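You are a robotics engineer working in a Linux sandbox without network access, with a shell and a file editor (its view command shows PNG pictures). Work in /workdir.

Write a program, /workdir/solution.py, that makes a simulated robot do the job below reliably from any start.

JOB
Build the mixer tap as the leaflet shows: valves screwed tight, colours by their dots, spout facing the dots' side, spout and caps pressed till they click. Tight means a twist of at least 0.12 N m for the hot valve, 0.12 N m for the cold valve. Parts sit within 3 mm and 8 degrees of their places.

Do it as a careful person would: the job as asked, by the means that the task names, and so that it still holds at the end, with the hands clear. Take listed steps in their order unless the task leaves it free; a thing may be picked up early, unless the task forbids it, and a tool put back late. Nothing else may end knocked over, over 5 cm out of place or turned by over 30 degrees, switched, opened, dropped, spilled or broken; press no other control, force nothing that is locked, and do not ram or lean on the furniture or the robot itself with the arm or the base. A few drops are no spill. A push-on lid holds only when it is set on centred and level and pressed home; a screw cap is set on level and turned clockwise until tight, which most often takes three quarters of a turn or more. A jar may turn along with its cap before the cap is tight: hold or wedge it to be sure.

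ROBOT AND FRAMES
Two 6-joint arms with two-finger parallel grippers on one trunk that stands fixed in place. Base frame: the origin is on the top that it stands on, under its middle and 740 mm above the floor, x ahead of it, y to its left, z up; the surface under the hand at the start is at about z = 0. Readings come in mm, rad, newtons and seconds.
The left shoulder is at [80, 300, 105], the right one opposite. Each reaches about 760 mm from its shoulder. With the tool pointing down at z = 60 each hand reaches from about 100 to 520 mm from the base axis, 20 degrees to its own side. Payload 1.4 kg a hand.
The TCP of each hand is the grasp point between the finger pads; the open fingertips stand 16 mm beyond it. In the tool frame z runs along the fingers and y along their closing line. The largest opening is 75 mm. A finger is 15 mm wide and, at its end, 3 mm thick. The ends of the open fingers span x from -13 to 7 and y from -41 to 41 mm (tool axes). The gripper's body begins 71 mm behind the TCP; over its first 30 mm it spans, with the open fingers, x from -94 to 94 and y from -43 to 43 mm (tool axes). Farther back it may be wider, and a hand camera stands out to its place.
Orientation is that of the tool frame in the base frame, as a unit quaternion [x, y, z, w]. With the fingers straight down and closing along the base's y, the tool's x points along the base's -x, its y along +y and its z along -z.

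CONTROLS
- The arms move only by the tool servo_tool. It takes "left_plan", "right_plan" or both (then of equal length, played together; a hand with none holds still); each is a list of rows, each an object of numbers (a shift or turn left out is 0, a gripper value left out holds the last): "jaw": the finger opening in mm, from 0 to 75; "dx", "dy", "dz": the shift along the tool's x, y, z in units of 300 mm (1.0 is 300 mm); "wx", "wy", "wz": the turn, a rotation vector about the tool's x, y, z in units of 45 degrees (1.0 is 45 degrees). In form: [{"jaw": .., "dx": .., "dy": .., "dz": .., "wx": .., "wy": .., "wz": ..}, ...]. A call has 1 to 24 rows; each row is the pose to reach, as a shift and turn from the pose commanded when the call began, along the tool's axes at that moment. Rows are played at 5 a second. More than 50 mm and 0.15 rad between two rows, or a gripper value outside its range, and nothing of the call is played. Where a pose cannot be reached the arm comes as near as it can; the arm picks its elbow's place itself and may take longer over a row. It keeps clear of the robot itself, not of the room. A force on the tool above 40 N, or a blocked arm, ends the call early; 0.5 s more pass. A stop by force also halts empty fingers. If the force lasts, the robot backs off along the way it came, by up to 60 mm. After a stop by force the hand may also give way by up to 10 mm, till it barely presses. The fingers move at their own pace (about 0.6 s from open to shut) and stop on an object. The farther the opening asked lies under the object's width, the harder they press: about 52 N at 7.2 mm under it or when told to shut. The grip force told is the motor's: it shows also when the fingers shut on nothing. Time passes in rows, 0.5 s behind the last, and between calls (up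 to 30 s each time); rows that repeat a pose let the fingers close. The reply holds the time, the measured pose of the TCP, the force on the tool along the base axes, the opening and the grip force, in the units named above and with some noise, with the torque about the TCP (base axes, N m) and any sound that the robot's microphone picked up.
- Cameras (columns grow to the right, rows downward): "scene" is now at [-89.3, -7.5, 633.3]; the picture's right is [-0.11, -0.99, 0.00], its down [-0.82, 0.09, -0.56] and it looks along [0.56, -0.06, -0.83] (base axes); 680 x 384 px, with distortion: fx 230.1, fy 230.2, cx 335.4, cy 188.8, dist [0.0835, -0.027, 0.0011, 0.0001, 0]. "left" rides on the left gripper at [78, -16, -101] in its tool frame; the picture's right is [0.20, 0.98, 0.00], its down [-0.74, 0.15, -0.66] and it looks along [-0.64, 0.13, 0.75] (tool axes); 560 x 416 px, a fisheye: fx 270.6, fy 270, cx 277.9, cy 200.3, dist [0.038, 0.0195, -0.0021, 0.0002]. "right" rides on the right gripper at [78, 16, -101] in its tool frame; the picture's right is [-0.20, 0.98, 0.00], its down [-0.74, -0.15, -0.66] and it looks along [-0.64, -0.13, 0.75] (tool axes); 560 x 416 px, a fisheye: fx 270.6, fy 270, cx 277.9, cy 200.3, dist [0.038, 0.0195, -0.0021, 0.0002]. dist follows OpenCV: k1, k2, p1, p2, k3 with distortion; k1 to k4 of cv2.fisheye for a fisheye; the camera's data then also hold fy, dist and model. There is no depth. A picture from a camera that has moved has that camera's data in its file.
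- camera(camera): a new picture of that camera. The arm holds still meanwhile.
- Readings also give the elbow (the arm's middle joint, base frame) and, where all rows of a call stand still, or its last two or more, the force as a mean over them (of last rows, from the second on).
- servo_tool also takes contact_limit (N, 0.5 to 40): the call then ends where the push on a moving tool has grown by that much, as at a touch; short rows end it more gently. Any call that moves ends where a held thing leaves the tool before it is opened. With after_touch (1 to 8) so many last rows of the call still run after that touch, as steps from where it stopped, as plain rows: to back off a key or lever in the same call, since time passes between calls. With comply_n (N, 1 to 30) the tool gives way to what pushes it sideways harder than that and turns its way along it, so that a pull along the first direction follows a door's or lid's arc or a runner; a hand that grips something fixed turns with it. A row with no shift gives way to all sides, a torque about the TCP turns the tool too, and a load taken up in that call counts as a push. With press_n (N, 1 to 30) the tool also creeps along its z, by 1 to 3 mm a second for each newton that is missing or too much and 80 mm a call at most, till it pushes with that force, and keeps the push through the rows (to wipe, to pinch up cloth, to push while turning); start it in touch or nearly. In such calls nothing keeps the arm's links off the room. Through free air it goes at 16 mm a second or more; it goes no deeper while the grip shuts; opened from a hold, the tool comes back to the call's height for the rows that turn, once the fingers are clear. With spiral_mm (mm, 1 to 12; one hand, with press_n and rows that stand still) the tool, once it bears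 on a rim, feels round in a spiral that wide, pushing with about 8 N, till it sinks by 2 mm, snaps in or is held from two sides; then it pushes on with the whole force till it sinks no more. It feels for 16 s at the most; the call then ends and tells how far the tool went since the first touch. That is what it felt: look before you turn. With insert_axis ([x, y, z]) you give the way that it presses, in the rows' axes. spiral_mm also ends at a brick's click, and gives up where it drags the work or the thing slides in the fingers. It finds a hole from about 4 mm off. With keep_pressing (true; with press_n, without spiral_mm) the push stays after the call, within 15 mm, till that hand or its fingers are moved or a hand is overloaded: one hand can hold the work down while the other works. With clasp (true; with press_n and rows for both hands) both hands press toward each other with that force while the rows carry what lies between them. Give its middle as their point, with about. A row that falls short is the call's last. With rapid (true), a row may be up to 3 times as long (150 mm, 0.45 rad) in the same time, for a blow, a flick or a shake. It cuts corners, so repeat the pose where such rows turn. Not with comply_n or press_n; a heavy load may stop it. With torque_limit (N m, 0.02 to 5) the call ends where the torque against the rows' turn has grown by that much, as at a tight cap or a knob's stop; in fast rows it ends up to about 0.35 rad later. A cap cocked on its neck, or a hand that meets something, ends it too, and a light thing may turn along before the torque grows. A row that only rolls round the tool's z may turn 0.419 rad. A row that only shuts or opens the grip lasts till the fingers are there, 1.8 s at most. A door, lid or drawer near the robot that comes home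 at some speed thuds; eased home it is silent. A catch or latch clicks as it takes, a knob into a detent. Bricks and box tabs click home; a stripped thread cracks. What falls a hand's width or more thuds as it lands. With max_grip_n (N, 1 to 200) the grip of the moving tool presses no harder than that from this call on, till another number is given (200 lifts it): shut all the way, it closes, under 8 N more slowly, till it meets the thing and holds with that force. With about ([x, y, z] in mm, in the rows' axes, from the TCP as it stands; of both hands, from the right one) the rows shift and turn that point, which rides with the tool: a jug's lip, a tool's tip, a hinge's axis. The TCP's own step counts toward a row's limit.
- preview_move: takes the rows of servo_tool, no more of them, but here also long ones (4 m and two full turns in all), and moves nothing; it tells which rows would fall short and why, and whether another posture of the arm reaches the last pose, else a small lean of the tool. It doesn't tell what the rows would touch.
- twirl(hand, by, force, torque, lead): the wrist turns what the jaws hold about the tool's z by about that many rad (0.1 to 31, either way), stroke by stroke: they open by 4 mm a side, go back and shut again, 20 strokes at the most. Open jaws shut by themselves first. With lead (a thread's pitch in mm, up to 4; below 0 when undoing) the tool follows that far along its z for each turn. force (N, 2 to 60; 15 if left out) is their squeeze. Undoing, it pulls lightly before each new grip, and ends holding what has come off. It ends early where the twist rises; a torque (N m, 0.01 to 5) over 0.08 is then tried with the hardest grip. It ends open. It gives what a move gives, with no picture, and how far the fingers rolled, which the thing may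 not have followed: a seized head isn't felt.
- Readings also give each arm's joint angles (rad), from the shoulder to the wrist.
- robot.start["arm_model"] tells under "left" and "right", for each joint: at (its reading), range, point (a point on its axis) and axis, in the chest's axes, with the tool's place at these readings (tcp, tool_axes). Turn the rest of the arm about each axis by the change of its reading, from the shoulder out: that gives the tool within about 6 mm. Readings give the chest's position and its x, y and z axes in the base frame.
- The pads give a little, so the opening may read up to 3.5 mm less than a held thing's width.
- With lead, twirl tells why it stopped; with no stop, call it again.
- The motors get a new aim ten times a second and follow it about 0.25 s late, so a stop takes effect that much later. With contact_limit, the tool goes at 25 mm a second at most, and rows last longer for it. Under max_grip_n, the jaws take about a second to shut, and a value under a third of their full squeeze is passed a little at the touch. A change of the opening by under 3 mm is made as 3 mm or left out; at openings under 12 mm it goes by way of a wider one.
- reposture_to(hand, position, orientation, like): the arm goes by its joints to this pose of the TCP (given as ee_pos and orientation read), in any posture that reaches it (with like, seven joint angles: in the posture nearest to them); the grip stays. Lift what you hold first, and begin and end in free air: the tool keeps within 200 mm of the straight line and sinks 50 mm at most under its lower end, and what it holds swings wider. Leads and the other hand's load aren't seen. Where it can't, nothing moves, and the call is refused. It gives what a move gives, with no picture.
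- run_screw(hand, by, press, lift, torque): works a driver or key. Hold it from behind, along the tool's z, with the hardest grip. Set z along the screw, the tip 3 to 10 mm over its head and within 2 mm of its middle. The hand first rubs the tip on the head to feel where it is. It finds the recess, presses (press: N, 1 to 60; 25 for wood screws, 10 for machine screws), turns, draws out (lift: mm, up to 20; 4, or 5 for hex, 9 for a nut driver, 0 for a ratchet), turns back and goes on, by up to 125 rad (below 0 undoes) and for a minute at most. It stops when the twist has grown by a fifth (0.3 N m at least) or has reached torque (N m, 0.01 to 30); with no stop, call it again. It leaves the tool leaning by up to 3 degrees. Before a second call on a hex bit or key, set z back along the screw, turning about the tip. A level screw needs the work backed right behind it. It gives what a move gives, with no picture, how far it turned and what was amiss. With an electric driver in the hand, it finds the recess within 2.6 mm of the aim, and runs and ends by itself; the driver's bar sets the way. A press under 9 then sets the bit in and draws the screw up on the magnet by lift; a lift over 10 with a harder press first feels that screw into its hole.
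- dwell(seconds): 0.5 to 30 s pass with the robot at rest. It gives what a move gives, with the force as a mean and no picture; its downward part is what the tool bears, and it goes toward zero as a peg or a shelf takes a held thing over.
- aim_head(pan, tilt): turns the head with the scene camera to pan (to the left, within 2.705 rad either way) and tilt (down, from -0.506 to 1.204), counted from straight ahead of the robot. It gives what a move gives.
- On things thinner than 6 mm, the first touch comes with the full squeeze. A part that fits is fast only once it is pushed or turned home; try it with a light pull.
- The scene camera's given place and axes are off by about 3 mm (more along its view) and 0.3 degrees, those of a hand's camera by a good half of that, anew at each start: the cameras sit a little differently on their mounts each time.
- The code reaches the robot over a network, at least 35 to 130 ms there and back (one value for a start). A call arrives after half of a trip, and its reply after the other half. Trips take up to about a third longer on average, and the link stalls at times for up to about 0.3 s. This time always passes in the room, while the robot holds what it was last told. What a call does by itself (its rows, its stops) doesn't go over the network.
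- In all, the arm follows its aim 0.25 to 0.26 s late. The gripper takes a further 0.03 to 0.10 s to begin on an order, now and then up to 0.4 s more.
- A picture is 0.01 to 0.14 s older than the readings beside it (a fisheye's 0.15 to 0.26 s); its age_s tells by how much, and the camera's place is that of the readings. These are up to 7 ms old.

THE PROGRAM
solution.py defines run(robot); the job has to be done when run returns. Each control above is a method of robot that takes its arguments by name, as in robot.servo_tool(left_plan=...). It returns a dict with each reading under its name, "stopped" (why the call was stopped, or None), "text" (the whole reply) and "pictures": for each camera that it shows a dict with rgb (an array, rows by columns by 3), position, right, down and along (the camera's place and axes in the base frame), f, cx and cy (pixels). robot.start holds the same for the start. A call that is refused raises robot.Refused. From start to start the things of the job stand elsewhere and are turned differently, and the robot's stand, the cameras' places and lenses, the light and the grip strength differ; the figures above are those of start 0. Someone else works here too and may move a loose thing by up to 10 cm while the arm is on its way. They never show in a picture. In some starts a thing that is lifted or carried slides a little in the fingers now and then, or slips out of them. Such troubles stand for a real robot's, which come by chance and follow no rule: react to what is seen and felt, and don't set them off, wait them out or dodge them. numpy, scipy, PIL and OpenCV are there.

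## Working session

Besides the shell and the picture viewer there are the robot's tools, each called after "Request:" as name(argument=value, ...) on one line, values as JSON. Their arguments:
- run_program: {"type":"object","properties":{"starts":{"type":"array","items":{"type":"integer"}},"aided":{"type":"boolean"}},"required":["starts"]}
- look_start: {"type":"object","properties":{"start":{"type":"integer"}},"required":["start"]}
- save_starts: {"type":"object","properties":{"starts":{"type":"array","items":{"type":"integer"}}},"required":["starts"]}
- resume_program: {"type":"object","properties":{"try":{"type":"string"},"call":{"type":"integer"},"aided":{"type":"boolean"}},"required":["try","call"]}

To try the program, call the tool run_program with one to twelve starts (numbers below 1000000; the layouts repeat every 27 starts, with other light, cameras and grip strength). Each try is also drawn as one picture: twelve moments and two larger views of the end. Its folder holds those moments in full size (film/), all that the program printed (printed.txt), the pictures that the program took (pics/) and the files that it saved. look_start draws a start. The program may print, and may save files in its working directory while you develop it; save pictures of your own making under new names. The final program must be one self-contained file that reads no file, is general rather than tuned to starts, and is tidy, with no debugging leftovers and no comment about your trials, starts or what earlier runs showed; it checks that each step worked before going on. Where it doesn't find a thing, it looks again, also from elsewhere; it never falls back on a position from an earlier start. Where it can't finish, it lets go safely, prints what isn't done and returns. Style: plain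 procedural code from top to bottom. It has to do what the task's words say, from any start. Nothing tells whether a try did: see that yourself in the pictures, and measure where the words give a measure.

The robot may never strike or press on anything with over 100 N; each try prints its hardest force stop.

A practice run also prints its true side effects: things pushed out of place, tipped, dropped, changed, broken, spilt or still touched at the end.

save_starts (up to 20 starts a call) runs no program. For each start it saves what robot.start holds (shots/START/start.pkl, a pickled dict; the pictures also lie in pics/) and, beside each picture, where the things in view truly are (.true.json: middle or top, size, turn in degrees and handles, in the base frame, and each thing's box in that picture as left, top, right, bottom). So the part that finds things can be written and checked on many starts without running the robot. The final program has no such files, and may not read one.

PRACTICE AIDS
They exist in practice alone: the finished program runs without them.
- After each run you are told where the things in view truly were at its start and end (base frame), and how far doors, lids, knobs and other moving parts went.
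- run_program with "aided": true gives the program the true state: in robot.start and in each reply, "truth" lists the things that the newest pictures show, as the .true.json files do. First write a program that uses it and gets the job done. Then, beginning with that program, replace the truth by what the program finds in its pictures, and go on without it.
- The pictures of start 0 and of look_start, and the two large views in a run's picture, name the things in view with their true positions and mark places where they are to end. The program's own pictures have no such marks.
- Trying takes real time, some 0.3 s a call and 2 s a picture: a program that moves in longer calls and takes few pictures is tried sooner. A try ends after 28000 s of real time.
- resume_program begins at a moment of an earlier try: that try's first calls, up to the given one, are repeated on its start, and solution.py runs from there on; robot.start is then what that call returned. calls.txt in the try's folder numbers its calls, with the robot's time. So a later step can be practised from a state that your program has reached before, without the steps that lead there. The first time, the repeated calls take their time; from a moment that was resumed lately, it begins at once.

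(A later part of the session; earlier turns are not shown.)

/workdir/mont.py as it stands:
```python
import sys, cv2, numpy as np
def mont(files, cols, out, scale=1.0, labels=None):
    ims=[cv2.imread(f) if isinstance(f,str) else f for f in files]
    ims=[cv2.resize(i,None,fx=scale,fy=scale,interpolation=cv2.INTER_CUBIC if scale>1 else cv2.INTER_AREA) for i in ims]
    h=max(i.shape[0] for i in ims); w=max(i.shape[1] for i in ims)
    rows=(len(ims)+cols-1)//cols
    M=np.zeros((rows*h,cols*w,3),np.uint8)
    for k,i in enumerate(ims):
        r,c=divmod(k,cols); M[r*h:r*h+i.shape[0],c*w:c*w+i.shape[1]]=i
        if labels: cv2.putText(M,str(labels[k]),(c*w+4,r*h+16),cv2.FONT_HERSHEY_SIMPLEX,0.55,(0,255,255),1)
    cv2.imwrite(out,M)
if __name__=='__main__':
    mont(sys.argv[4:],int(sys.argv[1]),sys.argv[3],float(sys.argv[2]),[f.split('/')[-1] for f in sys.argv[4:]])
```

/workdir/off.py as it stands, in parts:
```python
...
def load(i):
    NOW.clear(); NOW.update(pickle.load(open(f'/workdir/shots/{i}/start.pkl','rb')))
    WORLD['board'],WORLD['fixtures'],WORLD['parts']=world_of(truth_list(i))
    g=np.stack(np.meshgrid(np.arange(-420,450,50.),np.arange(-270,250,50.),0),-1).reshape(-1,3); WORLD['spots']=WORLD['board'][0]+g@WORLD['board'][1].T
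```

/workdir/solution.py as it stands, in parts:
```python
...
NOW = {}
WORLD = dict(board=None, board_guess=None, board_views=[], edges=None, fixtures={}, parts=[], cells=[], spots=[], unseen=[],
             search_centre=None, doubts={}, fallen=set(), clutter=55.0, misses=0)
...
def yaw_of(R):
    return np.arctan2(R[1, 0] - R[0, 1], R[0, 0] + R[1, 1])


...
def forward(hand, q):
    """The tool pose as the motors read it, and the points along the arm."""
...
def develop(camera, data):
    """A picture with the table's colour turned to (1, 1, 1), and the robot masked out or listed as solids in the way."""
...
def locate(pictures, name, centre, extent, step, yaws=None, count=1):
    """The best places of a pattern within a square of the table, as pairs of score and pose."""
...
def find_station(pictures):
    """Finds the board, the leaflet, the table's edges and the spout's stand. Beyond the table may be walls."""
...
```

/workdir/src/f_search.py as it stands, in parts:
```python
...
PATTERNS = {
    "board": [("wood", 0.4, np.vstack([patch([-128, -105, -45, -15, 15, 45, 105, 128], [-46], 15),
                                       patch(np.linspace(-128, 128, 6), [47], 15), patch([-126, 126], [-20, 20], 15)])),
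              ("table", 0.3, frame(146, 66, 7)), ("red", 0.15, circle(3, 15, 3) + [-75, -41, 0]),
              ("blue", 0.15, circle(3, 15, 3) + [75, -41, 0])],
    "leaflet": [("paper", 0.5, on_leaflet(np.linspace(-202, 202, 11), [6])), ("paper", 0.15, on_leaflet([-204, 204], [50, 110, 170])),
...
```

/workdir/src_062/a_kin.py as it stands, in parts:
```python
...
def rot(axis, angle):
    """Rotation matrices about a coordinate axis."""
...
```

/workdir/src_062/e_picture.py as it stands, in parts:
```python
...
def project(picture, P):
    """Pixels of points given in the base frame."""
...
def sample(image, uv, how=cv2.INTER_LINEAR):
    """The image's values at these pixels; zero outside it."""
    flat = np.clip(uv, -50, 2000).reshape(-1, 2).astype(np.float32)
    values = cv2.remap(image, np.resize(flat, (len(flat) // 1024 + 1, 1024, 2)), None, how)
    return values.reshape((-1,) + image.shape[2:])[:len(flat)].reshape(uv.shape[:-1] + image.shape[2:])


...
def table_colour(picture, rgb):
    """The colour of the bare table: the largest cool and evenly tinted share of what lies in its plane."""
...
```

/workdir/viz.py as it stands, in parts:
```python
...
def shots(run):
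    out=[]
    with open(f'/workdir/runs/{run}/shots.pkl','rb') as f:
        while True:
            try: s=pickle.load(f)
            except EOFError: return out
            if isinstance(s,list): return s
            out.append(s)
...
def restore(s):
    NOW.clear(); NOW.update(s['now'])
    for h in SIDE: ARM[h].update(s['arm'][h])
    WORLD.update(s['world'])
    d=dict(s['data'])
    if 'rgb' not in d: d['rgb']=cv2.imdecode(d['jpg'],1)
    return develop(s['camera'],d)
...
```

Request:
run_program(starts=[103,104,105,106,107,108,109,110,111,112,113,114], aided=false)

```text
start 103: the program ran to its end; ended at 1881 s after 920 calls; force stops 1, the hardest at 93 N; side effects: none; picture: runs/063_start103/film.png
truly, at the start (base frame, mm): valve cover middle [639.0, 321.0, 13.0], turned 62.0 degrees; cross handle middle [468.0, 494.0, 9.0], turned -2.0 degrees; valve cover middle [160.0, -34.0, 13.0], turned 105.0 degrees; cross handle middle [354.0, -54.0, 9.0], turned -161.0 degrees; hot valve middle [315.0, 275.0, 11.0], turned 111.0 degrees; index cap middle [69.0, -149.0, 6.0], turned 7.0 degrees; cold valve middle [431.0, 318.0, 11.0], turned 84.0 degrees; index cap middle [611.0, 450.0, 6.0], turned -106.0 degrees; spout middle [260.0, -104.0, 88.0], turned -135.0 degrees; tap leaflet middle [593.0, -114.0, 133.0], turned -131.0 degrees
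truly, at the end (base frame, mm): valve cover middle [273.0, 61.0, 75.0], turned 63.0 degrees; cross handle middle [378.0, 166.0, 97.0], turned -46.0 degrees; valve cover middle [379.0, 166.0, 75.0], turned -104.0 degrees; cross handle middle [272.0, 60.0, 98.0], turned 136.0 degrees; index cap middle [378.0, 166.0, 113.0], turned 51.0 degrees; index cap middle [272.0, 60.0, 113.0], turned 135.0 degrees; spout middle [295.0, 143.0, 123.0], turned -135.0 degrees
The tap is built.

start 104: the program ran to its end; ended at 1391 s after 747 calls; force stops 0; side effects: none; picture: runs/063_start104/film.png
truly, at the start (base frame, mm): valve cover middle [139.0, 516.0, 13.0], turned 179.0 degrees; cross handle middle [-33.0, 482.0, 9.0], turned -53.0 degrees; valve cover middle [150.0, -43.0, 13.0], turned 99.0 degrees; cross handle middle [358.0, -25.0, 9.0], turned -117.0 degrees; hot valve middle [364.0, 358.0, 11.0], turned -154.0 degrees; index cap middle [273.0, 12.0, 6.0], turned -137.0 degrees; cold valve middle [399.0, 534.0, 11.0], turned -139.0 degrees; index cap middle [214.0, 589.0, 6.0], turned -88.0 degrees; spout middle [357.0, 110.0, 88.0], turned -90.0 degrees; tap leaflet middle [582.0, 222.0, 133.0], turned -89.0 degrees
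truly, at the end (base frame, mm): valve cover middle [250.0, 385.0, 75.0], turned -150.0 degrees; cross handle middle [250.0, 385.0, 97.0], turned -93.0 degrees; valve cover middle [250.0, 235.0, 75.0], turned 130.0 degrees; cross handle middle [250.0, 235.0, 97.0], turned -91.0 degrees; index cap middle [250.0, 385.0, 113.0], turned -1.0 degrees; index cap middle [250.0, 235.0, 113.0], turned -147.0 degrees; spout middle [207.0, 310.0, 123.0], turned -90.0 degrees
The tap is built.

start 105: the program ran to its end; ended at 1666 s after 871 calls; force stops 0; side effects: none; picture: runs/063_start105/film.png
truly, at the start (base frame, mm): valve cover middle [192.0, 381.0, 13.0], turned 164.0 degrees; cross handle middle [255.0, 542.0, 9.0], turned 3.0 degrees; valve cover middle [126.0, -73.0, 13.0], turned -8.0 degrees; cross handle middle [331.0, 141.0, 9.0], turned 31.0 degrees; hot valve middle [423.0, 371.0, 11.0], turned 29.0 degrees; index cap middle [-66.0, 85.0, 6.0], turned -144.0 degrees; cold valve middle [354.0, 463.0, 11.0], turned 0.0 degrees; index cap middle [444.0, 448.0, 6.0], turned -147.0 degrees; spout middle [189.0, 37.0, 88.0], turned -135.0 degrees; tap leaflet middle [446.0, 2.0, 133.0], turned -139.0 degrees
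truly, at the end (base frame, mm): valve cover middle [307.0, 308.0, 75.0], turned 164.0 degrees; cross handle middle [202.0, 202.0, 97.0], turned -48.0 degrees; valve cover middle [201.0, 202.0, 75.0], turned -9.0 degrees; cross handle middle [307.0, 308.0, 97.0], turned 44.0 degrees; index cap middle [202.0, 202.0, 113.0], turned 79.0 degrees; spout middle [224.0, 285.0, 123.0], turned -135.0 degrees
The tap is built.

start 106: the program ran to its end; ended at 1263 s after 683 calls; force stops 0; side effects: none; picture: runs/063_start106/film.png
truly, at the start (base frame, mm): valve cover middle [500.0, 117.0, 13.0], turned -80.0 degrees; cross handle middle [191.0, 219.0, 9.0], turned -7.0 degrees; valve cover middle [158.0, -64.0, 13.0], turned -77.0 degrees; cross handle middle [405.0, 22.0, 9.0], turned 159.0 degrees; hot valve middle [567.0, 97.0, 11.0], turned 43.0 degrees; index cap middle [145.0, -162.0, 6.0], turned -146.0 degrees; cold valve middle [638.0, 188.0, 11.0], turned -130.0 degrees; index cap middle [551.0, 341.0, 6.0], turned -47.0 degrees; spout middle [260.0, -104.0, 88.0], turned -135.0 degrees; tap leaflet middle [587.0, -131.0, 133.0], turned -136.0 degrees
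truly, at the end (base frame, mm): valve cover middle [379.0, 166.0, 75.0], turned -94.0 degrees; cross handle middle [272.0, 60.0, 97.0], turned 45.0 degrees; valve cover middle [273.0, 60.0, 75.0], turned 28.0 degrees; cross handle middle [378.0, 166.0, 97.0], turned -133.0 degrees; index cap middle [378.0, 166.0, 113.0], turned -145.0 degrees; index cap middle [272.0, 60.0, 113.0], turned -107.0 degrees; spout middle [295.0, 143.0, 123.0], turned -134.0 degrees
The tap is built.

start 107: the program ran to its end; ended at 2135 s after 1019 calls; force stops 0; side effects: none; picture: runs/063_start107/film.png
truly, at the start (base frame, mm): valve cover middle [517.0, 583.0, 13.0], turned 24.0 degrees; cross handle middle [402.0, 92.0, 9.0], turned -82.0 degrees; valve cover middle [330.0, 49.0, 13.0], turned 24.0 degrees; cross handle middle [280.0, -14.0, 9.0], turned 140.0 degrees; hot valve middle [496.0, 173.0, 11.0], turned -5.0 degrees; index cap middle [51.0, -80.0, 6.0], turned -153.0 degrees; cold valve middle [650.0, 177.0, 11.0], turned -119.0 degrees; index cap middle [487.0, 513.0, 6.0], turned 34.0 degrees; spout middle [224.0, -69.0, 88.0], turned -135.0 degrees; tap leaflet middle [520.0, -88.0, 133.0], turned -138.0 degrees
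truly, at the end (base frame, mm): valve cover middle [236.0, 96.0, 75.0], turned -97.0 degrees; cross handle middle [343.0, 202.0, 97.0], turned -136.0 degrees; valve cover middle [343.0, 202.0, 75.0], turned 54.0 degrees; cross handle middle [236.0, 95.0, 98.0], turned -133.0 degrees; index cap middle [343.0, 202.0, 113.0], turned -139.0 degrees; index cap middle [237.0, 95.0, 113.0], turned -71.0 degrees; spout middle [259.0, 178.0, 123.0], turned -134.0 degrees
The tap is built.

start 108: the program ran to its end; ended at 1641 s after 852 calls; force stops 0; side effects: none; picture: runs/063_start108/film.png
truly, at the start (base frame, mm): valve cover middle [269.0, 278.0, 13.0], turned -43.0 degrees; cross handle middle [773.0, 263.0, 9.0], turned 146.0 degrees; valve cover middle [363.0, 332.0, 13.0], turned 164.0 degrees; cross handle middle [153.0, 114.0, 9.0], turned 32.0 degrees; hot valve middle [514.0, 249.0, 11.0], turned -153.0 degrees; index cap middle [148.0, -147.0, 6.0], turned 49.0 degrees; cold valve middle [562.0, 321.0, 11.0], turned -90.0 degrees; index cap middle [496.0, 410.0, 6.0], turned -43.0 degrees; spout middle [295.0, -69.0, 88.0], turned -135.0 degrees; tap leaflet middle [565.0, 35.0, 133.0], turned -139.0 degrees
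truly, at the end (base frame, mm): valve cover middle [414.0, 201.0, 75.0], turned 2.0 degrees; cross handle middle [308.0, 95.0, 97.0], turned 49.0 degrees; valve cover middle [307.0, 96.0, 75.0], turned 74.0 degrees; cross handle middle [414.0, 202.0, 97.0], turned 134.0 degrees; index cap middle [414.0, 202.0, 113.0], turned 5.0 degrees; index cap middle [308.0, 95.0, 113.0], turned -87.0 degrees; spout middle [330.0, 179.0, 123.0], turned -135.0 degrees
The tap is built.

start 109: the program ran to its end; ended at 1765 s after 842 calls; force stops 0; side effects: none; picture: runs/063_start109/film.png
truly, at the start (base frame, mm): valve cover middle [399.0, 325.0, 13.0], turned -24.0 degrees; cross handle middle [599.0, 221.0, 9.0], turned -46.0 degrees; valve cover middle [303.0, -82.0, 13.0], turned -9.0 degrees; cross handle middle [175.0, 197.0, 9.0], turned -112.0 degrees; hot valve middle [396.0, 221.0, 11.0], turned -8.0 degrees; index cap middle [-62.0, -72.0, 6.0], turned 146.0 degrees; cold valve middle [477.0, 367.0, 11.0], turned -41.0 degrees; index cap middle [525.0, 437.0, 6.0], turned -129.0 degrees; spout middle [189.0, -104.0, 88.0], turned -135.0 degrees; tap leaflet middle [565.0, -37.0, 133.0], turned -131.0 degrees
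truly, at the end (base frame, mm): valve cover middle [202.0, 60.0, 75.0], turned -53.0 degrees; cross handle middle [201.0, 60.0, 97.0], turned -43.0 degrees; valve cover middle [308.0, 166.0, 75.0], turned -7.0 degrees; cross handle middle [308.0, 166.0, 97.0], turned -46.0 degrees; index cap middle [308.0, 166.0, 113.0], turned 175.0 degrees; index cap middle [202.0, 60.0, 113.0], turned 170.0 degrees; spout middle [222.0, 140.0, 123.0], turned -129.0 degrees
The tap is built.

start 110: the program ran to its end; ended at 1520 s after 807 calls; force stops 0; side effects: none; picture: runs/063_start110/film.png
truly, at the start (base frame, mm): valve cover middle [204.0, 343.0, 13.0], turned -14.0 degrees; cross handle middle [621.0, 505.0, 9.0], turned -169.0 degrees; valve cover middle [393.0, 363.0, 13.0], turned 147.0 degrees; cross handle middle [152.0, -65.0, 9.0], turned -36.0 degrees; hot valve middle [491.0, 320.0, 11.0], turned -56.0 degrees; index cap middle [153.0, 24.0, 6.0], turned 124.0 degrees; cold valve middle [648.0, 328.0, 11.0], turned 115.0 degrees; index cap middle [429.0, 450.0, 6.0], turned -3.0 degrees; spout middle [260.0, -33.0, 88.0], turned -135.0 degrees; tap leaflet middle [604.0, 28.0, 133.0], turned -137.0 degrees
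truly, at the end (base frame, mm): valve cover middle [272.0, 130.0, 75.0], turned 46.0 degrees; cross handle middle [272.0, 131.0, 97.0], turned 133.0 degrees; valve cover middle [378.0, 236.0, 75.0], turned 146.0 degrees; cross handle middle [379.0, 237.0, 97.0], turned 43.0 degrees; index cap middle [378.0, 237.0, 113.0], turned -145.0 degrees; index cap middle [272.0, 131.0, 113.0], turned 174.0 degrees; spout middle [295.0, 214.0, 123.0], turned -135.0 degrees
The tap is built.

start 111: the program ran to its end; ended at 1863 s after 906 calls; force stops 0; side effects: none; picture: runs/063_start111/film.png
truly, at the start (base frame, mm): valve cover middle [266.0, 515.0, 13.0], turned -18.0 degrees; cross handle middle [192.0, 396.0, 9.0], turned -83.0 degrees; valve cover middle [82.0, 38.0, 13.0], turned 178.0 degrees; cross handle middle [324.0, 97.0, 9.0], turned -170.0 degrees; hot valve middle [326.0, 392.0, 11.0], turned -126.0 degrees; index cap middle [14.0, -175.0, 6.0], turned 123.0 degrees; cold valve middle [563.0, 352.0, 11.0], turned -64.0 degrees; index cap middle [588.0, 456.0, 6.0], turned 50.0 degrees; spout middle [189.0, -33.0, 88.0], turned -135.0 degrees; tap leaflet middle [530.0, 37.0, 133.0], turned -145.0 degrees
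truly, at the end (base frame, mm): valve cover middle [308.0, 237.0, 75.0], turned -108.0 degrees; cross handle middle [308.0, 237.0, 97.0], turned 132.0 degrees; valve cover middle [201.0, 131.0, 75.0], turned -119.0 degrees; cross handle middle [202.0, 131.0, 97.0], turned 134.0 degrees; index cap middle [308.0, 237.0, 113.0], turned 141.0 degrees; index cap middle [202.0, 131.0, 113.0], turned 51.0 degrees; spout middle [224.0, 214.0, 123.0], turned -134.0 degrees
The tap is built.

start 112: the program crashed; ended at 29 s after 18 calls; force stops 0; side effects: none; picture: runs/063_start112/film.png
truly, at the start (base frame, mm): valve cover middle [361.0, 182.0, 13.0], turned 154.0 degrees; cross handle middle [356.0, -150.0, 9.0], turned -159.0 degrees; valve cover middle [275.0, 101.0, 13.0], turned -24.0 degrees; cross handle middle [246.0, -141.0, 9.0], turned 80.0 degrees; hot valve middle [456.0, -136.0, 11.0], turned 100.0 degrees; index cap middle [57.0, 65.0, 6.0], turned 126.0 degrees; cold valve middle [613.0, -135.0, 11.0], turned 7.0 degrees; index cap middle [530.0, 2.0, 6.0], turned 30.0 degrees; spout middle [160.0, -107.0, 88.0], turned 180.0 degrees; tap leaflet middle [420.0, -340.0, 133.0], turned -174.0 degrees
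truly, at the end (base frame, mm): valve cover middle [361.0, 182.0, 13.0], turned 154.0 degrees; cross handle middle [356.0, -150.0, 9.0], turned -159.0 degrees; valve cover middle [275.0, 101.0, 13.0], turned -24.0 degrees; hot valve middle [456.0, -136.0, 11.0], turned 100.0 degrees; index cap middle [57.0, 65.0, 6.0], turned 126.0 degrees; cold valve middle [613.0, -135.0, 11.0], turned 7.0 degrees; index cap middle [530.0, 2.0, 6.0], turned 30.0 degrees
Traceback (most recent call last):
  File "solution.py", line 2592, in run
    if survey_station() and survey_parts():
       ~~~~~~~~~~~~~~^^
  File "solution.py", line 1485, in survey_station
    if find_station(pictures):
       ~~~~~~~~~~~~^^^^^^^^^^
  File "solution.py", line 1461, in find_station
    if not find_fixture(pictures, "board", np.radians(np.arange(0, 360, 4)), 0.35, 600):
           ~~~~~~~~~~~~^^^^^^^^^^^^^^^^^^^^^^^^^^^^^^^^^^^^^^^^^^^^^^^^^^^^^^^^^^^^^^^^
  File "solution.py", line 1446, in find_fixture
    rough = locate(pictures, name, WORLD["board"][0] if WORLD["board"] else MIDDLE, extent, 5, yaws)[0][1]
            ~~~~~~^^^^^^^^^^^^^^^^^^^^^^^^^^^^^^^^^^^^^^^^^^^^^^^^^^^^^^^^^^^^^^^^^^^^^^^^^^^^^^^^^^
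  File "solution.py", line 1221, in locate
    best[~on_table(grid[pad:-pad, pad:-pad], 10)] = -9
          ~~~~~~~~^^^^^^^^^^^^^^^^^^^^^^^^^^^^^^
  File "solution.py", line 1184, in on_table
    xy = ((P - WORLD["board"][0]) @ WORLD["board"][1])[..., :2]
               ~~~~~~~~~~~~~~^^^
TypeError: 'NoneType' object is not subscriptable

start 113: the program ran to its end; ended at 1612 s after 807 calls; force stops 0; side effects: none; picture: runs/063_start113/film.png
truly, at the start (base frame, mm): valve cover middle [341.0, 299.0, 13.0], turned 10.0 degrees; cross handle middle [475.0, 79.0, 9.0], turned 20.0 degrees; valve cover middle [224.0, 160.0, 13.0], turned 119.0 degrees; cross handle middle [133.0, 69.0, 9.0], turned 62.0 degrees; hot valve middle [596.0, 191.0, 11.0], turned -158.0 degrees; index cap middle [115.0, -181.0, 6.0], turned -25.0 degrees; cold valve middle [683.0, 266.0, 11.0], turned 22.0 degrees; index cap middle [707.0, 403.0, 6.0], turned 100.0 degrees; spout middle [295.0, -69.0, 88.0], turned -135.0 degrees; tap leaflet middle [605.0, -81.0, 133.0], turned -127.0 degrees
truly, at the end (base frame, mm): valve cover middle [308.0, 96.0, 75.0], turned 23.0 degrees; cross handle middle [414.0, 202.0, 97.0], turned -45.0 degrees; valve cover middle [414.0, 201.0, 75.0], turned 149.0 degrees; cross handle middle [308.0, 95.0, 97.0], turned 43.0 degrees; index cap middle [414.0, 202.0, 113.0], turned 65.0 degrees; index cap middle [308.0, 95.0, 113.0], turned 100.0 degrees; spout middle [331.0, 179.0, 123.0], turned -135.0 degrees
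The tap is built.

start 114: the program ran to its end; ended at 1498 s after 773 calls; force stops 0; side effects: none; picture: runs/063_start114/film.png
truly, at the start (base frame, mm): valve cover middle [462.0, 328.0, 13.0], turned 50.0 degrees; cross handle middle [324.0, 293.0, 9.0], turned -82.0 degrees; valve cover middle [177.0, -111.0, 13.0], turned -169.0 degrees; cross handle middle [226.0, 253.0, 9.0], turned 128.0 degrees; hot valve middle [550.0, 157.0, 11.0], turned -77.0 degrees; index cap middle [182.0, 71.0, 6.0], turned 111.0 degrees; cold valve middle [726.0, 131.0, 11.0], turned -134.0 degrees; index cap middle [447.0, 420.0, 6.0], turned -136.0 degrees; spout middle [295.0, -69.0, 88.0], turned -135.0 degrees; tap leaflet middle [567.0, -113.0, 133.0], turned -135.0 degrees
truly, at the end (base frame, mm): valve cover middle [308.0, 95.0, 75.0], turned 140.0 degrees; cross handle middle [414.0, 202.0, 97.0], turned -135.0 degrees; valve cover middle [413.0, 201.0, 75.0], turned 3.0 degrees; cross handle middle [307.0, 95.0, 97.0], turned 46.0 degrees; index cap middle [414.0, 202.0, 113.0], turned 142.0 degrees; index cap middle [308.0, 95.0, 113.0], turned 105.0 degrees; spout middle [331.0, 179.0, 123.0], turned -135.0 degrees
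The tap is built.
```

```bash
cd /workdir; ls runs/063_start103 runs/063_start112/pics; grep -v "s servo_tool$\|s camera$" runs/063_start103/calls.txt | head; ls runs/063_start103/pics | wc -l;  ls runs/063_start103/pics | tail -5; cat runs/063_start103/printed.txt; cat runs/063_start112/pics/*scene.json | head -c 900
```

```text
runs/063_start103:
calls.txt
film
film.png
pics
printed.txt
solution.py

runs/063_start112/pics:
000_left.json
000_left.png
000_right.json
000_right.png
000_scene.json
000_scene.png
008_scene.json
008_scene.png
010_scene.json
010_scene.png
012_scene.json
012_scene.png
014_scene.json
014_scene.png
016_scene.json
016_scene.png
018_scene.json
018_scene.png
020_scene.json
020_scene.png
5 18.7 s aim_head
7 20.2 s aim_head
9 21.8 s aim_head
362
960_right.png
976_left.json
976_left.png
978_left.json
978_left.png
The tap is built.
{"position": [-89.0, -7.8, 633.7], "right": [-0.1094, -0.994, 0.0], "down": [-0.8214, 0.0904, -0.5632], "along": [0.5598, -0.0616, -0.8263], "f": 247.4, "cx": 335.4, "cy": 188.8, "fy": 247.6, "dist": [0.0835, -0.027, 0.0011, 0.0001, 0], "model": "radial", "age_s": 0.035}{"position": [-104.4, -42.0, 631.8], "right": [-0.6034, -0.7974, 0.0], "down": [-0.671, 0.5077, -0.5404], "along": [0.4309, -0.3261, -0.8414], "f": 247.4, "cx": 335.4, "cy": 188.8, "fy": 247.6, "dist": [0.0835, -0.027, 0.0011, 0.0001, 0], "model": "radial", "age_s": 0.041}{"position": [-90.3, -0.1, 631.8], "right": [-0.0015, -1.0, 0.0], "down": [-0.8414, 0.0013, -0.5404], "along": [0.5404, -0.0008, -0.8414], "f": 247.4, "cx": 335.4, "cy": 188.8, "fy": 247.6, "dist": [0.0835, -0.027, 0.0011, 0.0001, 0], "model": "radial", "age_s": 0.026}{"position": [-104.4, 42.1, 631.8], "right": [0.6041, -0.7969, 0.0], "down": [-0.6705, 
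```

View /workdir/runs/063_start112/film.png

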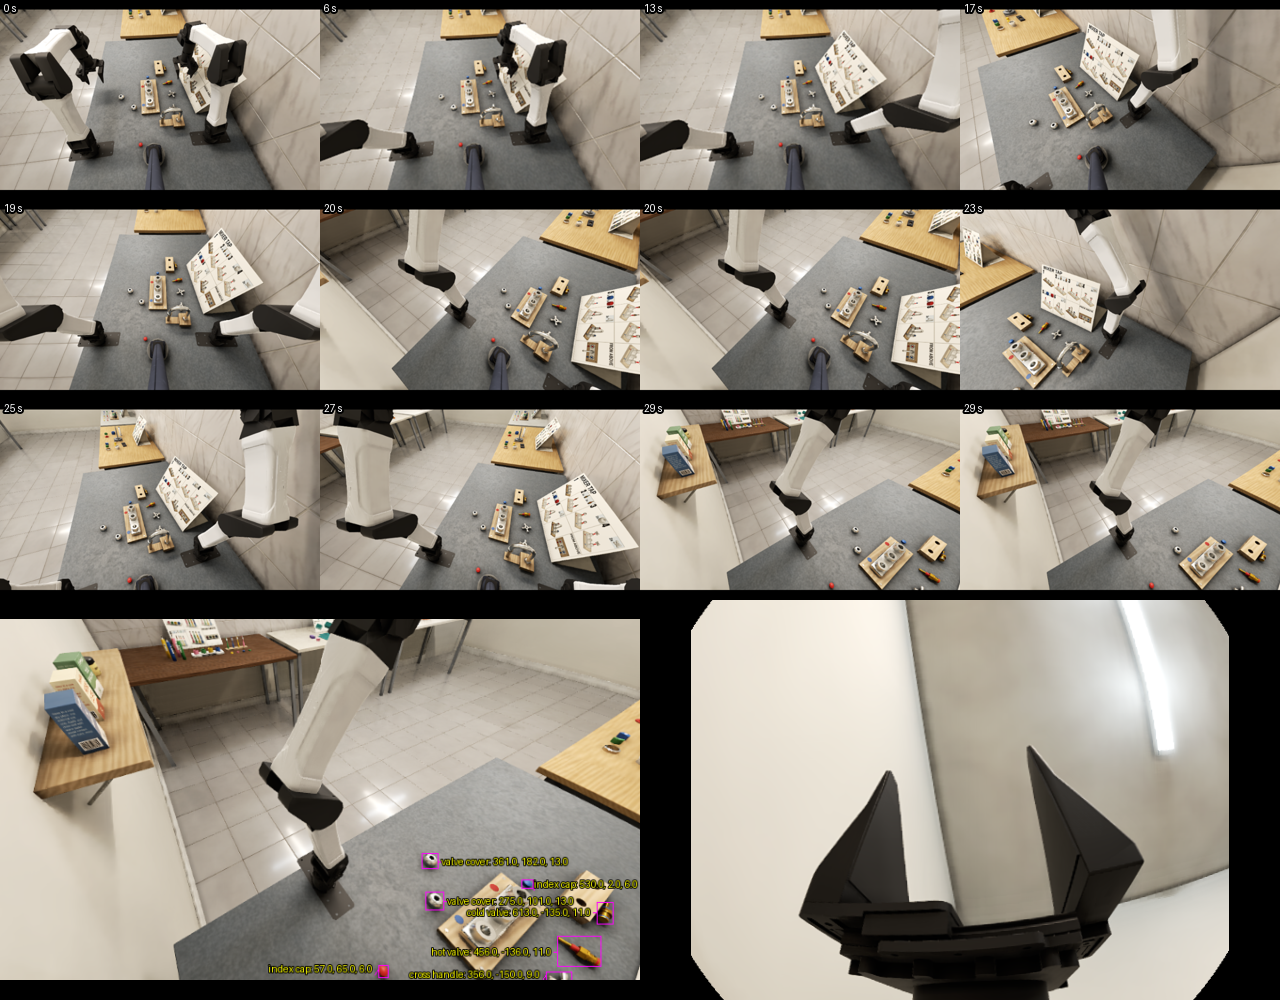

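```bash
cd /workdir; cat > fs2.py <<'EOF'
import sys,glob,json,cv2,numpy as np
import solution as S
from scipy.spatial.transform import Rotation
np.set_printoptions(precision=1,suppress=True)
def reset():
    S.WORLD.update(board=None,edges=None,fixtures={},parts=[])
    for h in S.SIDE:
        p,R=S.forward(h,S.PARK)[0]
        S.NOW.update({h+'_ee_pos':p,h+'_orientation':Rotation.from_matrix(R).as_quat(),h+'_joint angles':np.insert(S.PARK,2,0),h+'_grip_width':75})
def pics(d,n=3,first=0):
    out=[]
    for f in sorted(glob.glob(d+'/pics/*_scene.png'))[1+first:1+n]:
        j=json.load(open(f[:-3]+'json')); j['rgb']=cv2.imread(f)[...,::-1].copy(); out.append(S.develop('scene',j))
    return out
ff=S.find_fixture
def find_fixture(pictures,name,turns,least,extent=340):
    yaws = turns + (S.yaw_of(S.WORLD["board"][1]) if S.WORLD["board"] else 0)
    rough = S.locate(pictures, name, S.WORLD["board"][0] if S.WORLD["board"] else S.MIDDLE, extent, 5, yaws)[0][1]
    score, pose = S.locate(pictures, name, rough[0], 14, 2, S.yaw_of(rough[1]) + np.radians(np.arange(-4, 5)))[0]
    print('%s %.2f %s %.0f'%(name,score,pose[0][:2].round(),np.degrees(S.yaw_of(pose[1]))),end=' | ')
    if score>least: S.WORLD['fixtures'][name]=pose
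    return score>least
S.find_fixture=find_fixture
if __name__=='__main__':
  for a in sys.argv[1:]:
    for d in sorted(glob.glob('runs/'+a+'*')):
        reset(); print(d[5:],end=' '); r=S.find_station(pics(d)); print(r,*(S.WORLD['edges'] or []))
EOF
python3 fs2.py 063
```

```text
063_start103 board 0.74 [329. 110.] -135 | leaflet 0.79 [ 602. -117.] -131 | stand 0.77 [ 287. -137.] -139 | block 0.57 [545. 215.] 49 | True [-687. -849.] [681. 477.]
063_start104 board 0.80 [254. 314.] -89 | leaflet 0.89 [584. 226.] -90 | stand 0.85 [397. 112.] -91 | block 0.75 [330. 557.] 89 | True [-669. -375.] [681. 459.]
063_start105 board 0.86 [255. 253.] -135 | leaflet 0.65 [444.   4.] -139 | stand 0.76 [218.  10.] -137 | block 0.76 [494. 365.] 45 | True [-675. -369.] [675. 471.]
063_start106 board 0.86 [327. 108.] -136 | leaflet 0.90 [ 589. -133.] -136 | stand 0.77 [ 287. -135.] -135 | block 0.70 [566. 216.] 45 | True [-681. -369.] [669. 477.]
063_start107 board 0.83 [295. 147.] -136 | leaflet 0.80 [532. -88.] -138 | stand 0.78 [256. -99.] -137 | block 0.68 [535. 255.] 45 | True [-681. -369.] [675. 483.]
063_start108 board 0.75 [363. 151.] -135 | leaflet 0.73 [571.  39.] -140 | stand 0.76 [321. -94.] -138 | block 0.54 [584. 261.] 49 | True [-681. -381.] [675. 471.]
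063_start109 board 0.87 [262. 113.] -135 | leaflet 0.89 [576. -34.] -132 | stand 0.69 [ 219. -134.] -139 | block 0.79 [507. 224.] 45 | True [-693. -375.] [681. 477.]
063_start110 board 0.83 [322. 188.] -136 | leaflet 0.82 [602.  33.] -137 | stand 0.72 [284. -57.] -138 | block 0.74 [559. 296.] 45 | True [-675. -369.] [669. 477.]
063_start111 board 0.91 [257. 185.] -135 | leaflet 0.87 [536.  39.] -145 | stand 0.75 [217. -64.] -139 | block 0.88 [499. 293.] 44 | True [-693. -375.] [681. 483.]
063_start112 board 0.37 [365.   0.] -179 | leaflet 0.22 [ 423. -343.] -174 | stand 0.64 [ 167. -147.] -175 | block 0.20 [587. -93.] 1 | False [-675. -897.] [681. 429.]
063_start113 board 0.73 [368. 158.] -135 | leaflet 0.72 [621. -72.] -127 | stand 0.71 [332. -91.] -138 | block 0.71 [606. 275.] 44 | True [-693. -375.] [681. 477.]
063_start114 board 0.83 [367. 148.] -135 | leaflet 0.84 [ 572. -115.] -134 | stand 0.78 [327. -95.] -135 | block 0.65 [604. 257.] 43 | True [-687. -375.] [681. 477.]
```

```bash
cd /workdir; cat > t.py <<'EOF'
from fs2 import *
rows=[]
for d in ('runs/063_start112','runs/063_start111'):
    reset(); P=pics(d)
    for p in P: print(d,S.table_colour(p,p['rgb'].astype(np.float32)))
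    p=P[1]; st=p['stuff']
    a=p['rgb'][...,::-1]; b=(np.dstack([st['paper'],st['table'],st['wood']])*255*p['open'][...,None]).astype(np.uint8)
    rows.append(np.hstack([a,b]))
    o=np.array([365,0,15.]) if '112' in d else np.array([257,185,15.]); R=S.rot(2,np.radians(180 if '112' in d else -135))
    for m,w,pts in S.PATTERNS['board']:
        uv=S.project(p,o*S.FLAT+pts@R.T); print(m,'%.2f'%S.sample(st[m],uv).mean(),np.round(S.sample(p['warm'],uv)*100))
cv2.imwrite('v1.png',np.vstack(rows))
EOF
python3 t.py
```

```text
runs/063_start112 [141.7 141.4 136.5]
runs/063_start112 [141.7 141.3 136.4]
runs/063_start112 [141.9 141.6 136.8]
wood 0.52 [ 6.  8.  9. 10. 10.  9.  8.  6.  7. 12. 11. 11. 13.  8.  5.  8.  6. 10.]
table 0.90 [-0.  1.  1.  1.  1.  2.  0.  1.  1.  1.  1.  1.  1.  1.  6.  1.  7.  1.]
red 0.85 [29. 30. 29.]
blue 0.92 [-12. -12. -13.]
runs/063_start111 [62.  66.1 69. ]
runs/063_start111 [65.  69.1 71.9]
runs/063_start111 [67.  71.3 74.2]
wood 0.98 [12. 14. 16. 16. 16. 15. 15. 14. 13. 17. 16. 16. 18. 16. 14. 16.  9. 16.]
table 0.89 [-0.  0.  0. -0.  1.  0. -0.  0.  0.  0.  1.  0.  0. -0. 12. -0. 12.  0.]
red 1.00 [45. 48. 48.]
blue 1.00 [-21. -20. -22.]
```

View /workdir/v1.png

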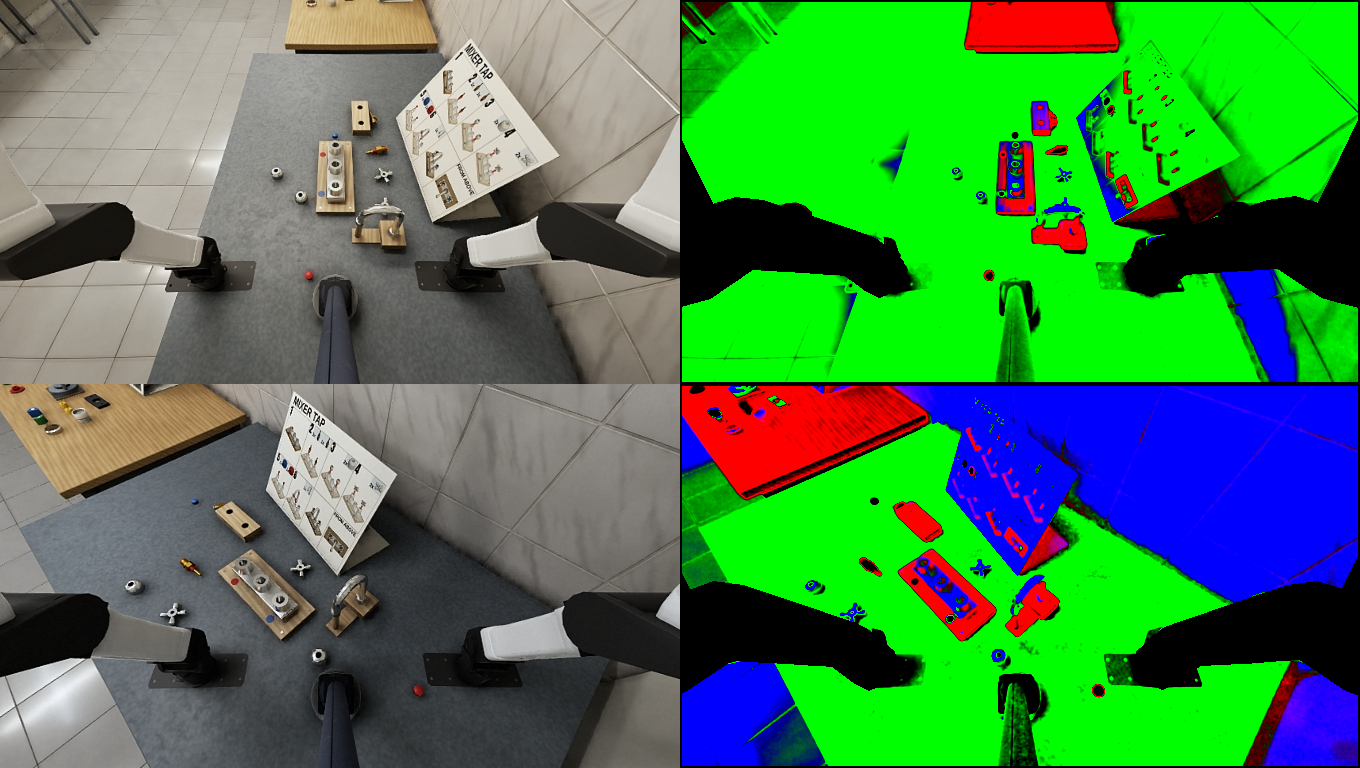

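```bash
cd /workdir; cat > t.py <<'EOF'
from fs2 import *
import pickle,io,contextlib
seen=set(); rows=[]
for d in sorted(glob.glob('runs/0[3-6]*'),reverse=True):
    k=d.split('start')[1]; fs=sorted(glob.glob(d+'/pics/*_scene.png'))
    if k in seen or len(fs)<4 or not fs[1].endswith('008_scene.png'): continue
    seen.add(k); reset(); P=pics(d); o=io.StringIO()
    with contextlib.redirect_stdout(o): r=S.find_station(P)
    sc=[float(x.split()[1]) for x in o.getvalue().split('|')[:-1]]
    p=P[1]; tc=S.table_colour(p,p['rgb'].astype(np.float32)); b=S.WORLD['board']
    uv=S.project(p,b[0]+S.PATTERNS['board'][0][2]@b[1].T)
    rows.append((tc.mean(),d,tc,np.median(S.sample(p['warm'],uv)),np.median(S.sample(p['rgb'].astype(np.float32),uv),0),sc,np.r_[S.WORLD['edges'][0],S.WORLD['edges'][1]],np.degrees(S.yaw_of(b[1]))))
pickle.dump(rows,open('scenes.pkl','wb'))
rows.sort(key=lambda r:r[0]); print(len(rows))
for r in rows[:4]+rows[4:-14:8]+rows[-14:]: print(r[1][5:],r[2].round(),'%.3f'%r[3],r[4].round(),r[5],r[6],round(r[7]))
EOF
time python3 t.py
```

```text
80
053_start19 [67. 70. 70.] 0.163 [137. 111.  86.] [0.89, 0.88, 0.79, 0.65] [-675. -375.  669.  471.] -91
063_start109 [69. 71. 68.] 0.160 [142. 116.  83.] [0.87, 0.89, 0.69, 0.79] [-693. -375.  681.  477.] -135
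053_start8 [68. 70. 78.] 0.175 [150. 121.  93.] [0.86, 0.91, 0.77, 0.88] [-675. -369.  657.  471.] -45
052_start13 [71. 75. 76.] 0.167 [139. 116.  85.] [0.76, 0.83, 0.7, 0.73] [-693. -369.  675.  483.] -136
052_start43 [76. 76. 74.] 0.157 [156. 127.  91.] [0.72, 0.78, 0.77, 0.83] [-681. -375.  675.  483.] 1
063_start111 [81. 86. 90.] 0.156 [152. 130. 101.] [0.91, 0.87, 0.75, 0.88] [-693. -375.  681.  483.] -135
050_start20 [91. 92. 93.] 0.150 [177. 147. 112.] [0.81, 0.89, 0.79, 0.73] [-681. -369.  681.  477.] -135
058_start90 [94. 97. 96.] 0.135 [176. 153. 116.] [0.84, 0.86, 0.72, 0.78] [-681. -369.  669.  477.] -136
050_start7 [ 91. 102. 110.] 0.154 [174. 157. 126.] [0.85, 0.86, 0.76, 0.78] [-681. -369.  675.  477.] -136
056_start68 [109. 109.  99.] 0.131 [197. 170. 118.] [0.76, 0.83, 0.78, 0.63] [-681. -375.  675.  471.] -135
051_start27 [112. 111. 104.] 0.134 [193. 163. 119.] [0.8, 0.74, 0.73, 0.57] [-687. -375.  675.  477.] -135
057_start84 [111. 118. 116.] 0.119 [185. 173. 132.] [0.77, 0.85, 0.74, 0.6] [-681. -657.  681.  477.] -135
053_start1 [114. 119. 126.] 0.126 [197. 176. 144.] [0.87, 0.89, 0.67, 0.68] [-687. -369.  675.  483.] -136
056_start61 [126. 122. 117.] 0.113 [211. 183. 137.] [0.7, 0.72, 0.74, 0.43] [-681. -843.  675.  471.] -135
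051_start25 [122. 125. 118.] 0.126 [211. 185. 136.] [0.71, 0.77, 0.75, 0.53] [-681. -375.  675.  471.] -135
050_start15 [117. 123. 126.] 0.130 [206. 184. 146.] [0.83, 0.81, 0.78, 0.65] [-687. -375.  681.  477.] -135
063_start105 [123. 123. 121.] 0.133 [222. 188. 144.] [0.86, 0.65, 0.76, 0.76] [-675. -369.  675.  471.] -135
052_start11 [120. 125. 123.] 0.125 [212. 188. 150.] [0.81, 0.83, 0.77, 0.66] [-693. -375.  675.  477.] -135
062_start94 [123. 124. 128.] 0.115 [209. 186. 152.] [0.81, 0.86, 0.77, 0.61] [-687. -375.  681.  477.] -135
058_start88 [131. 128. 120.] 0.119 [222. 188. 140.] [0.77, 0.79, 0.77, 0.53] [-699. -867.  687.  483.] -135
050_start9 [124. 127. 131.] 0.109 [195. 181. 147.] [0.76, 0.78, 0.73, 0.52] [-687. -375.  675.  483.] -136
052_start6 [134. 130. 118.] 0.106 [218. 187. 133.] [0.71, 0.56, 0.73, 0.3] [-687. -897.  681.  471.] -135
056_start74 [130. 132. 131.] 0.103 [205. 185. 152.] [0.68, 0.79, 0.73, 0.42] [-669. -705.  669.  471.] -135
057_start81 [137. 140. 140.] 0.125 [221. 192. 151.] [0.76, 0.77, 0.75, 0.58] [-687. -375.  687.  483.] -135
063_start112 [142. 142. 137.] 0.087 [202. 182. 146.] [0.37, 0.22, 0.64, 0.2] [-675. -897.  681.  429.] -179
055_start63 [138. 140. 148.] 0.117 [228. 202. 167.] [0.84, 0.86, 0.74, 0.62] [-681. -369.  675.  477.] -136
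real	0m35.232s
user	0m34.396s
sys	0m0.334s
```

```bash
cd /workdir; cat viz.py; cat > t.py <<'EOF'
import pickle,os,numpy as np,solution as S,viz
np.set_printoptions(precision=2,suppress=True,linewidth=170)
rows=sorted(pickle.load(open('scenes.pkl','rb')),key=lambda r:r[3])
for r in rows[:12]+rows[12::8]:
    if not os.path.exists(r[1]+'/shots.pkl'): continue
    out={h:[] for h in S.SIDE}
    with open(r[1]+'/shots.pkl','rb') as f:
        for i in range(19):
            s=pickle.load(f)
            if s['camera']=='scene' or len(s['world'].get('solution',[]))==0: continue
            p=viz.restore(s); b=S.WORLD['board']
            uv=S.project(p,b[0]+S.PATTERNS['board'][0][2]@b[1].T)
            out[s['camera']].append((np.median(S.sample(p['warm'],uv)),np.median(S.sample(p['image'][...,0].copy(),uv)),S.table_colour(p,p['rgb'].astype(np.float32)).mean()/100))
    print(r[1][5:],'%.3f %d'%(r[3],r[0]),*[np.median(v,0) for v in out.values() if v])
EOF
time python3 t.py
```

```text
from off import *
from mont import mont
def shots(run):
    out=[]
    with open(f'/workdir/runs/{run}/shots.pkl','rb') as f:
        while True:
            try: s=pickle.load(f)
            except EOFError: return out
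            if isinstance(s,list): return s
            out.append(s)
def at(S,call): return min(S,key=lambda s:abs(s['call']-call))
def restore(s):
    NOW.clear(); NOW.update(s['now'])
    for h in SIDE: ARM[h].update(s['arm'][h])
    WORLD.update(s['world'])
    d=dict(s['data'])
    if 'rgb' not in d: d['rgb']=cv2.imdecode(d['jpg'],1)
    return develop(s['camera'],d)
def all_truth(S):
    return list({(t['name'],tuple(t['centre'])):t for s in S for t in s['now'].get('truth',[])}.values())
def crop(pic,centre,half=40,scale=5,marks=(),gain=1.0):
    u,v=project(pic,centre); k=scale
    M=np.array([[k,0,-k*(u-half)],[0,k,-k*(v-half)]],float)
    im=cv2.warpAffine(np.clip(pic['rgb'][...,::-1]*gain,0,255).astype(np.uint8),M,(int(2*half*k),int(2*half*k)),flags=cv2.INTER_CUBIC)
    for uv,col in marks:
        for p in uv: cv2.circle(im,(int(round((M[0,0]*p[0]+M[0,2])*4)),int(round((M[1,1]*p[1]+M[1,2])*4))),4,col,-1,cv2.LINE_AA,2)
    return imTraceback (most recent call last):
  File "/workdir/t.py", line 12, in <module>
    uv=S.project(p,b[0]+S.PATTERNS['board'][0][2]@b[1].T)
                   ~^^^
TypeError: 'NoneType' object is not subscriptable

real	0m0.690s
user	0m0.681s
sys	0m0.101s
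```

```bash
cd /workdir; cat off.py | head -20; sed -i 's/import pickle,os,numpy as np,solution as S,viz/import pickle,os,numpy as np,viz; S=viz/' t.py; time python3 t.py
```

```text
import glob,json,pickle,time,sys
import numpy as np
for f in sorted(glob.glob('/workdir/'+__import__('os').environ.get('SRC','src')+'/[a-y]_*.py')): exec(compile(open(f).read(),f,'exec'))
np.set_printoptions(precision=2,suppress=True,linewidth=170)
KINDS={'valve cover':'cover','cross handle':'handle','hot valve':'valve','cold valve':'valve','index cap':'cap','spout':'spout'}
def truth_pose(t):
    R=rot(2,np.radians(t['yaw']))@rot(1,np.radians(t['tilt'])); c=np.array(t['centre'],float); k=KINDS.get(t['name'])
    if k=='spout': return c-R@[0,-43,80.5],R
    if k is None: return c*FLAT,R
    return c-R[:,2]*{'valve':35,'cover':13,'handle':8.5,'cap':6.25}[k],R
def truth_list(i):
    T={}
    for c in ['scene','left','right']:
        for t in json.load(open(f'/workdir/shots/{i}/pics/000_{c}.true.json'))['things']: T[(t['name'],tuple(t['centre']))]=t
    return list(T.values())
def world_of(T):
    sp=[t for t in T if t['name']=='spout'][0]; B=rot(2,np.radians(sp['yaw'])); b=np.array(sp['centre'])*FLAT-B@[200,105,0]
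    board=(b,B); F=dict(board=board,block=chain(board,(np.array([-250.,90,0]),np.eye(3))),stand=(truth_pose(sp)[0]*FLAT,B),wall=chain(board,(np.array([0,480.,0]),np.eye(3))))
    P=[]
    for t in T:
056_start74 0.103 130 [0.08 1.34 1.25] [0.09 1.28 1.63]
052_start6 0.106 127 [0.1  1.49 1.02] [0.1  1.28 1.39]
050_start9 0.109 127 [0.11 1.64 1.2 ] [0.07 1.24 1.76]
057_start83 0.112 111 [0.11 1.53 1.12] [0.1  1.35 1.45]
050_start21 0.113 116 [0.12 1.42 1.06] [0.08 1.25 1.54]
062_start101 0.113 119 [0.08 1.48 1.14] [0.09 1.3  1.48]
056_start61 0.113 121 [0.07 1.23 1.22] [0.09 1.29 1.51]
062_start94 0.115 125 [0.11 1.69 1.08] [0.09 1.25 1.45]
053_start22 0.116 114 [0.06 1.36 0.79] [0.08 1.2  1.44]
055_start63 0.117 142 [0.09 1.4  1.2 ] [0.09 1.29 1.62]
057_start84 0.119 114 [0.11 1.31 0.85] [0.11 1.26 1.43]
058_start88 0.119 126 [0.07 1.39 1.14] [0.1  1.36 1.52]
052_start4 0.127 107 [0.12 1.7  0.96] [0.11 1.32 1.24]
053_start24 0.133 106 [0.14 1.57 0.99] [0.1  1.31 1.18]
062_start97 0.135 104 [0.09 1.37 0.96] [0.13 1.75 1.07]
062_start102 0.141 95 [0.14 1.51 0.91] [0.12 1.52 1.22]
051_start37 0.145 97 [0.16 1.87 0.84] [0.08 1.43 1.27]
062_start91 0.149 90 [0.14 1.66 1.  ] [0.08 1.26 1.23]
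053_start16 0.166 78 [0.09 1.39 0.92] [0.15 1.8  0.79]
real	0m16.678s
user	0m15.843s
sys	0m0.499s
```

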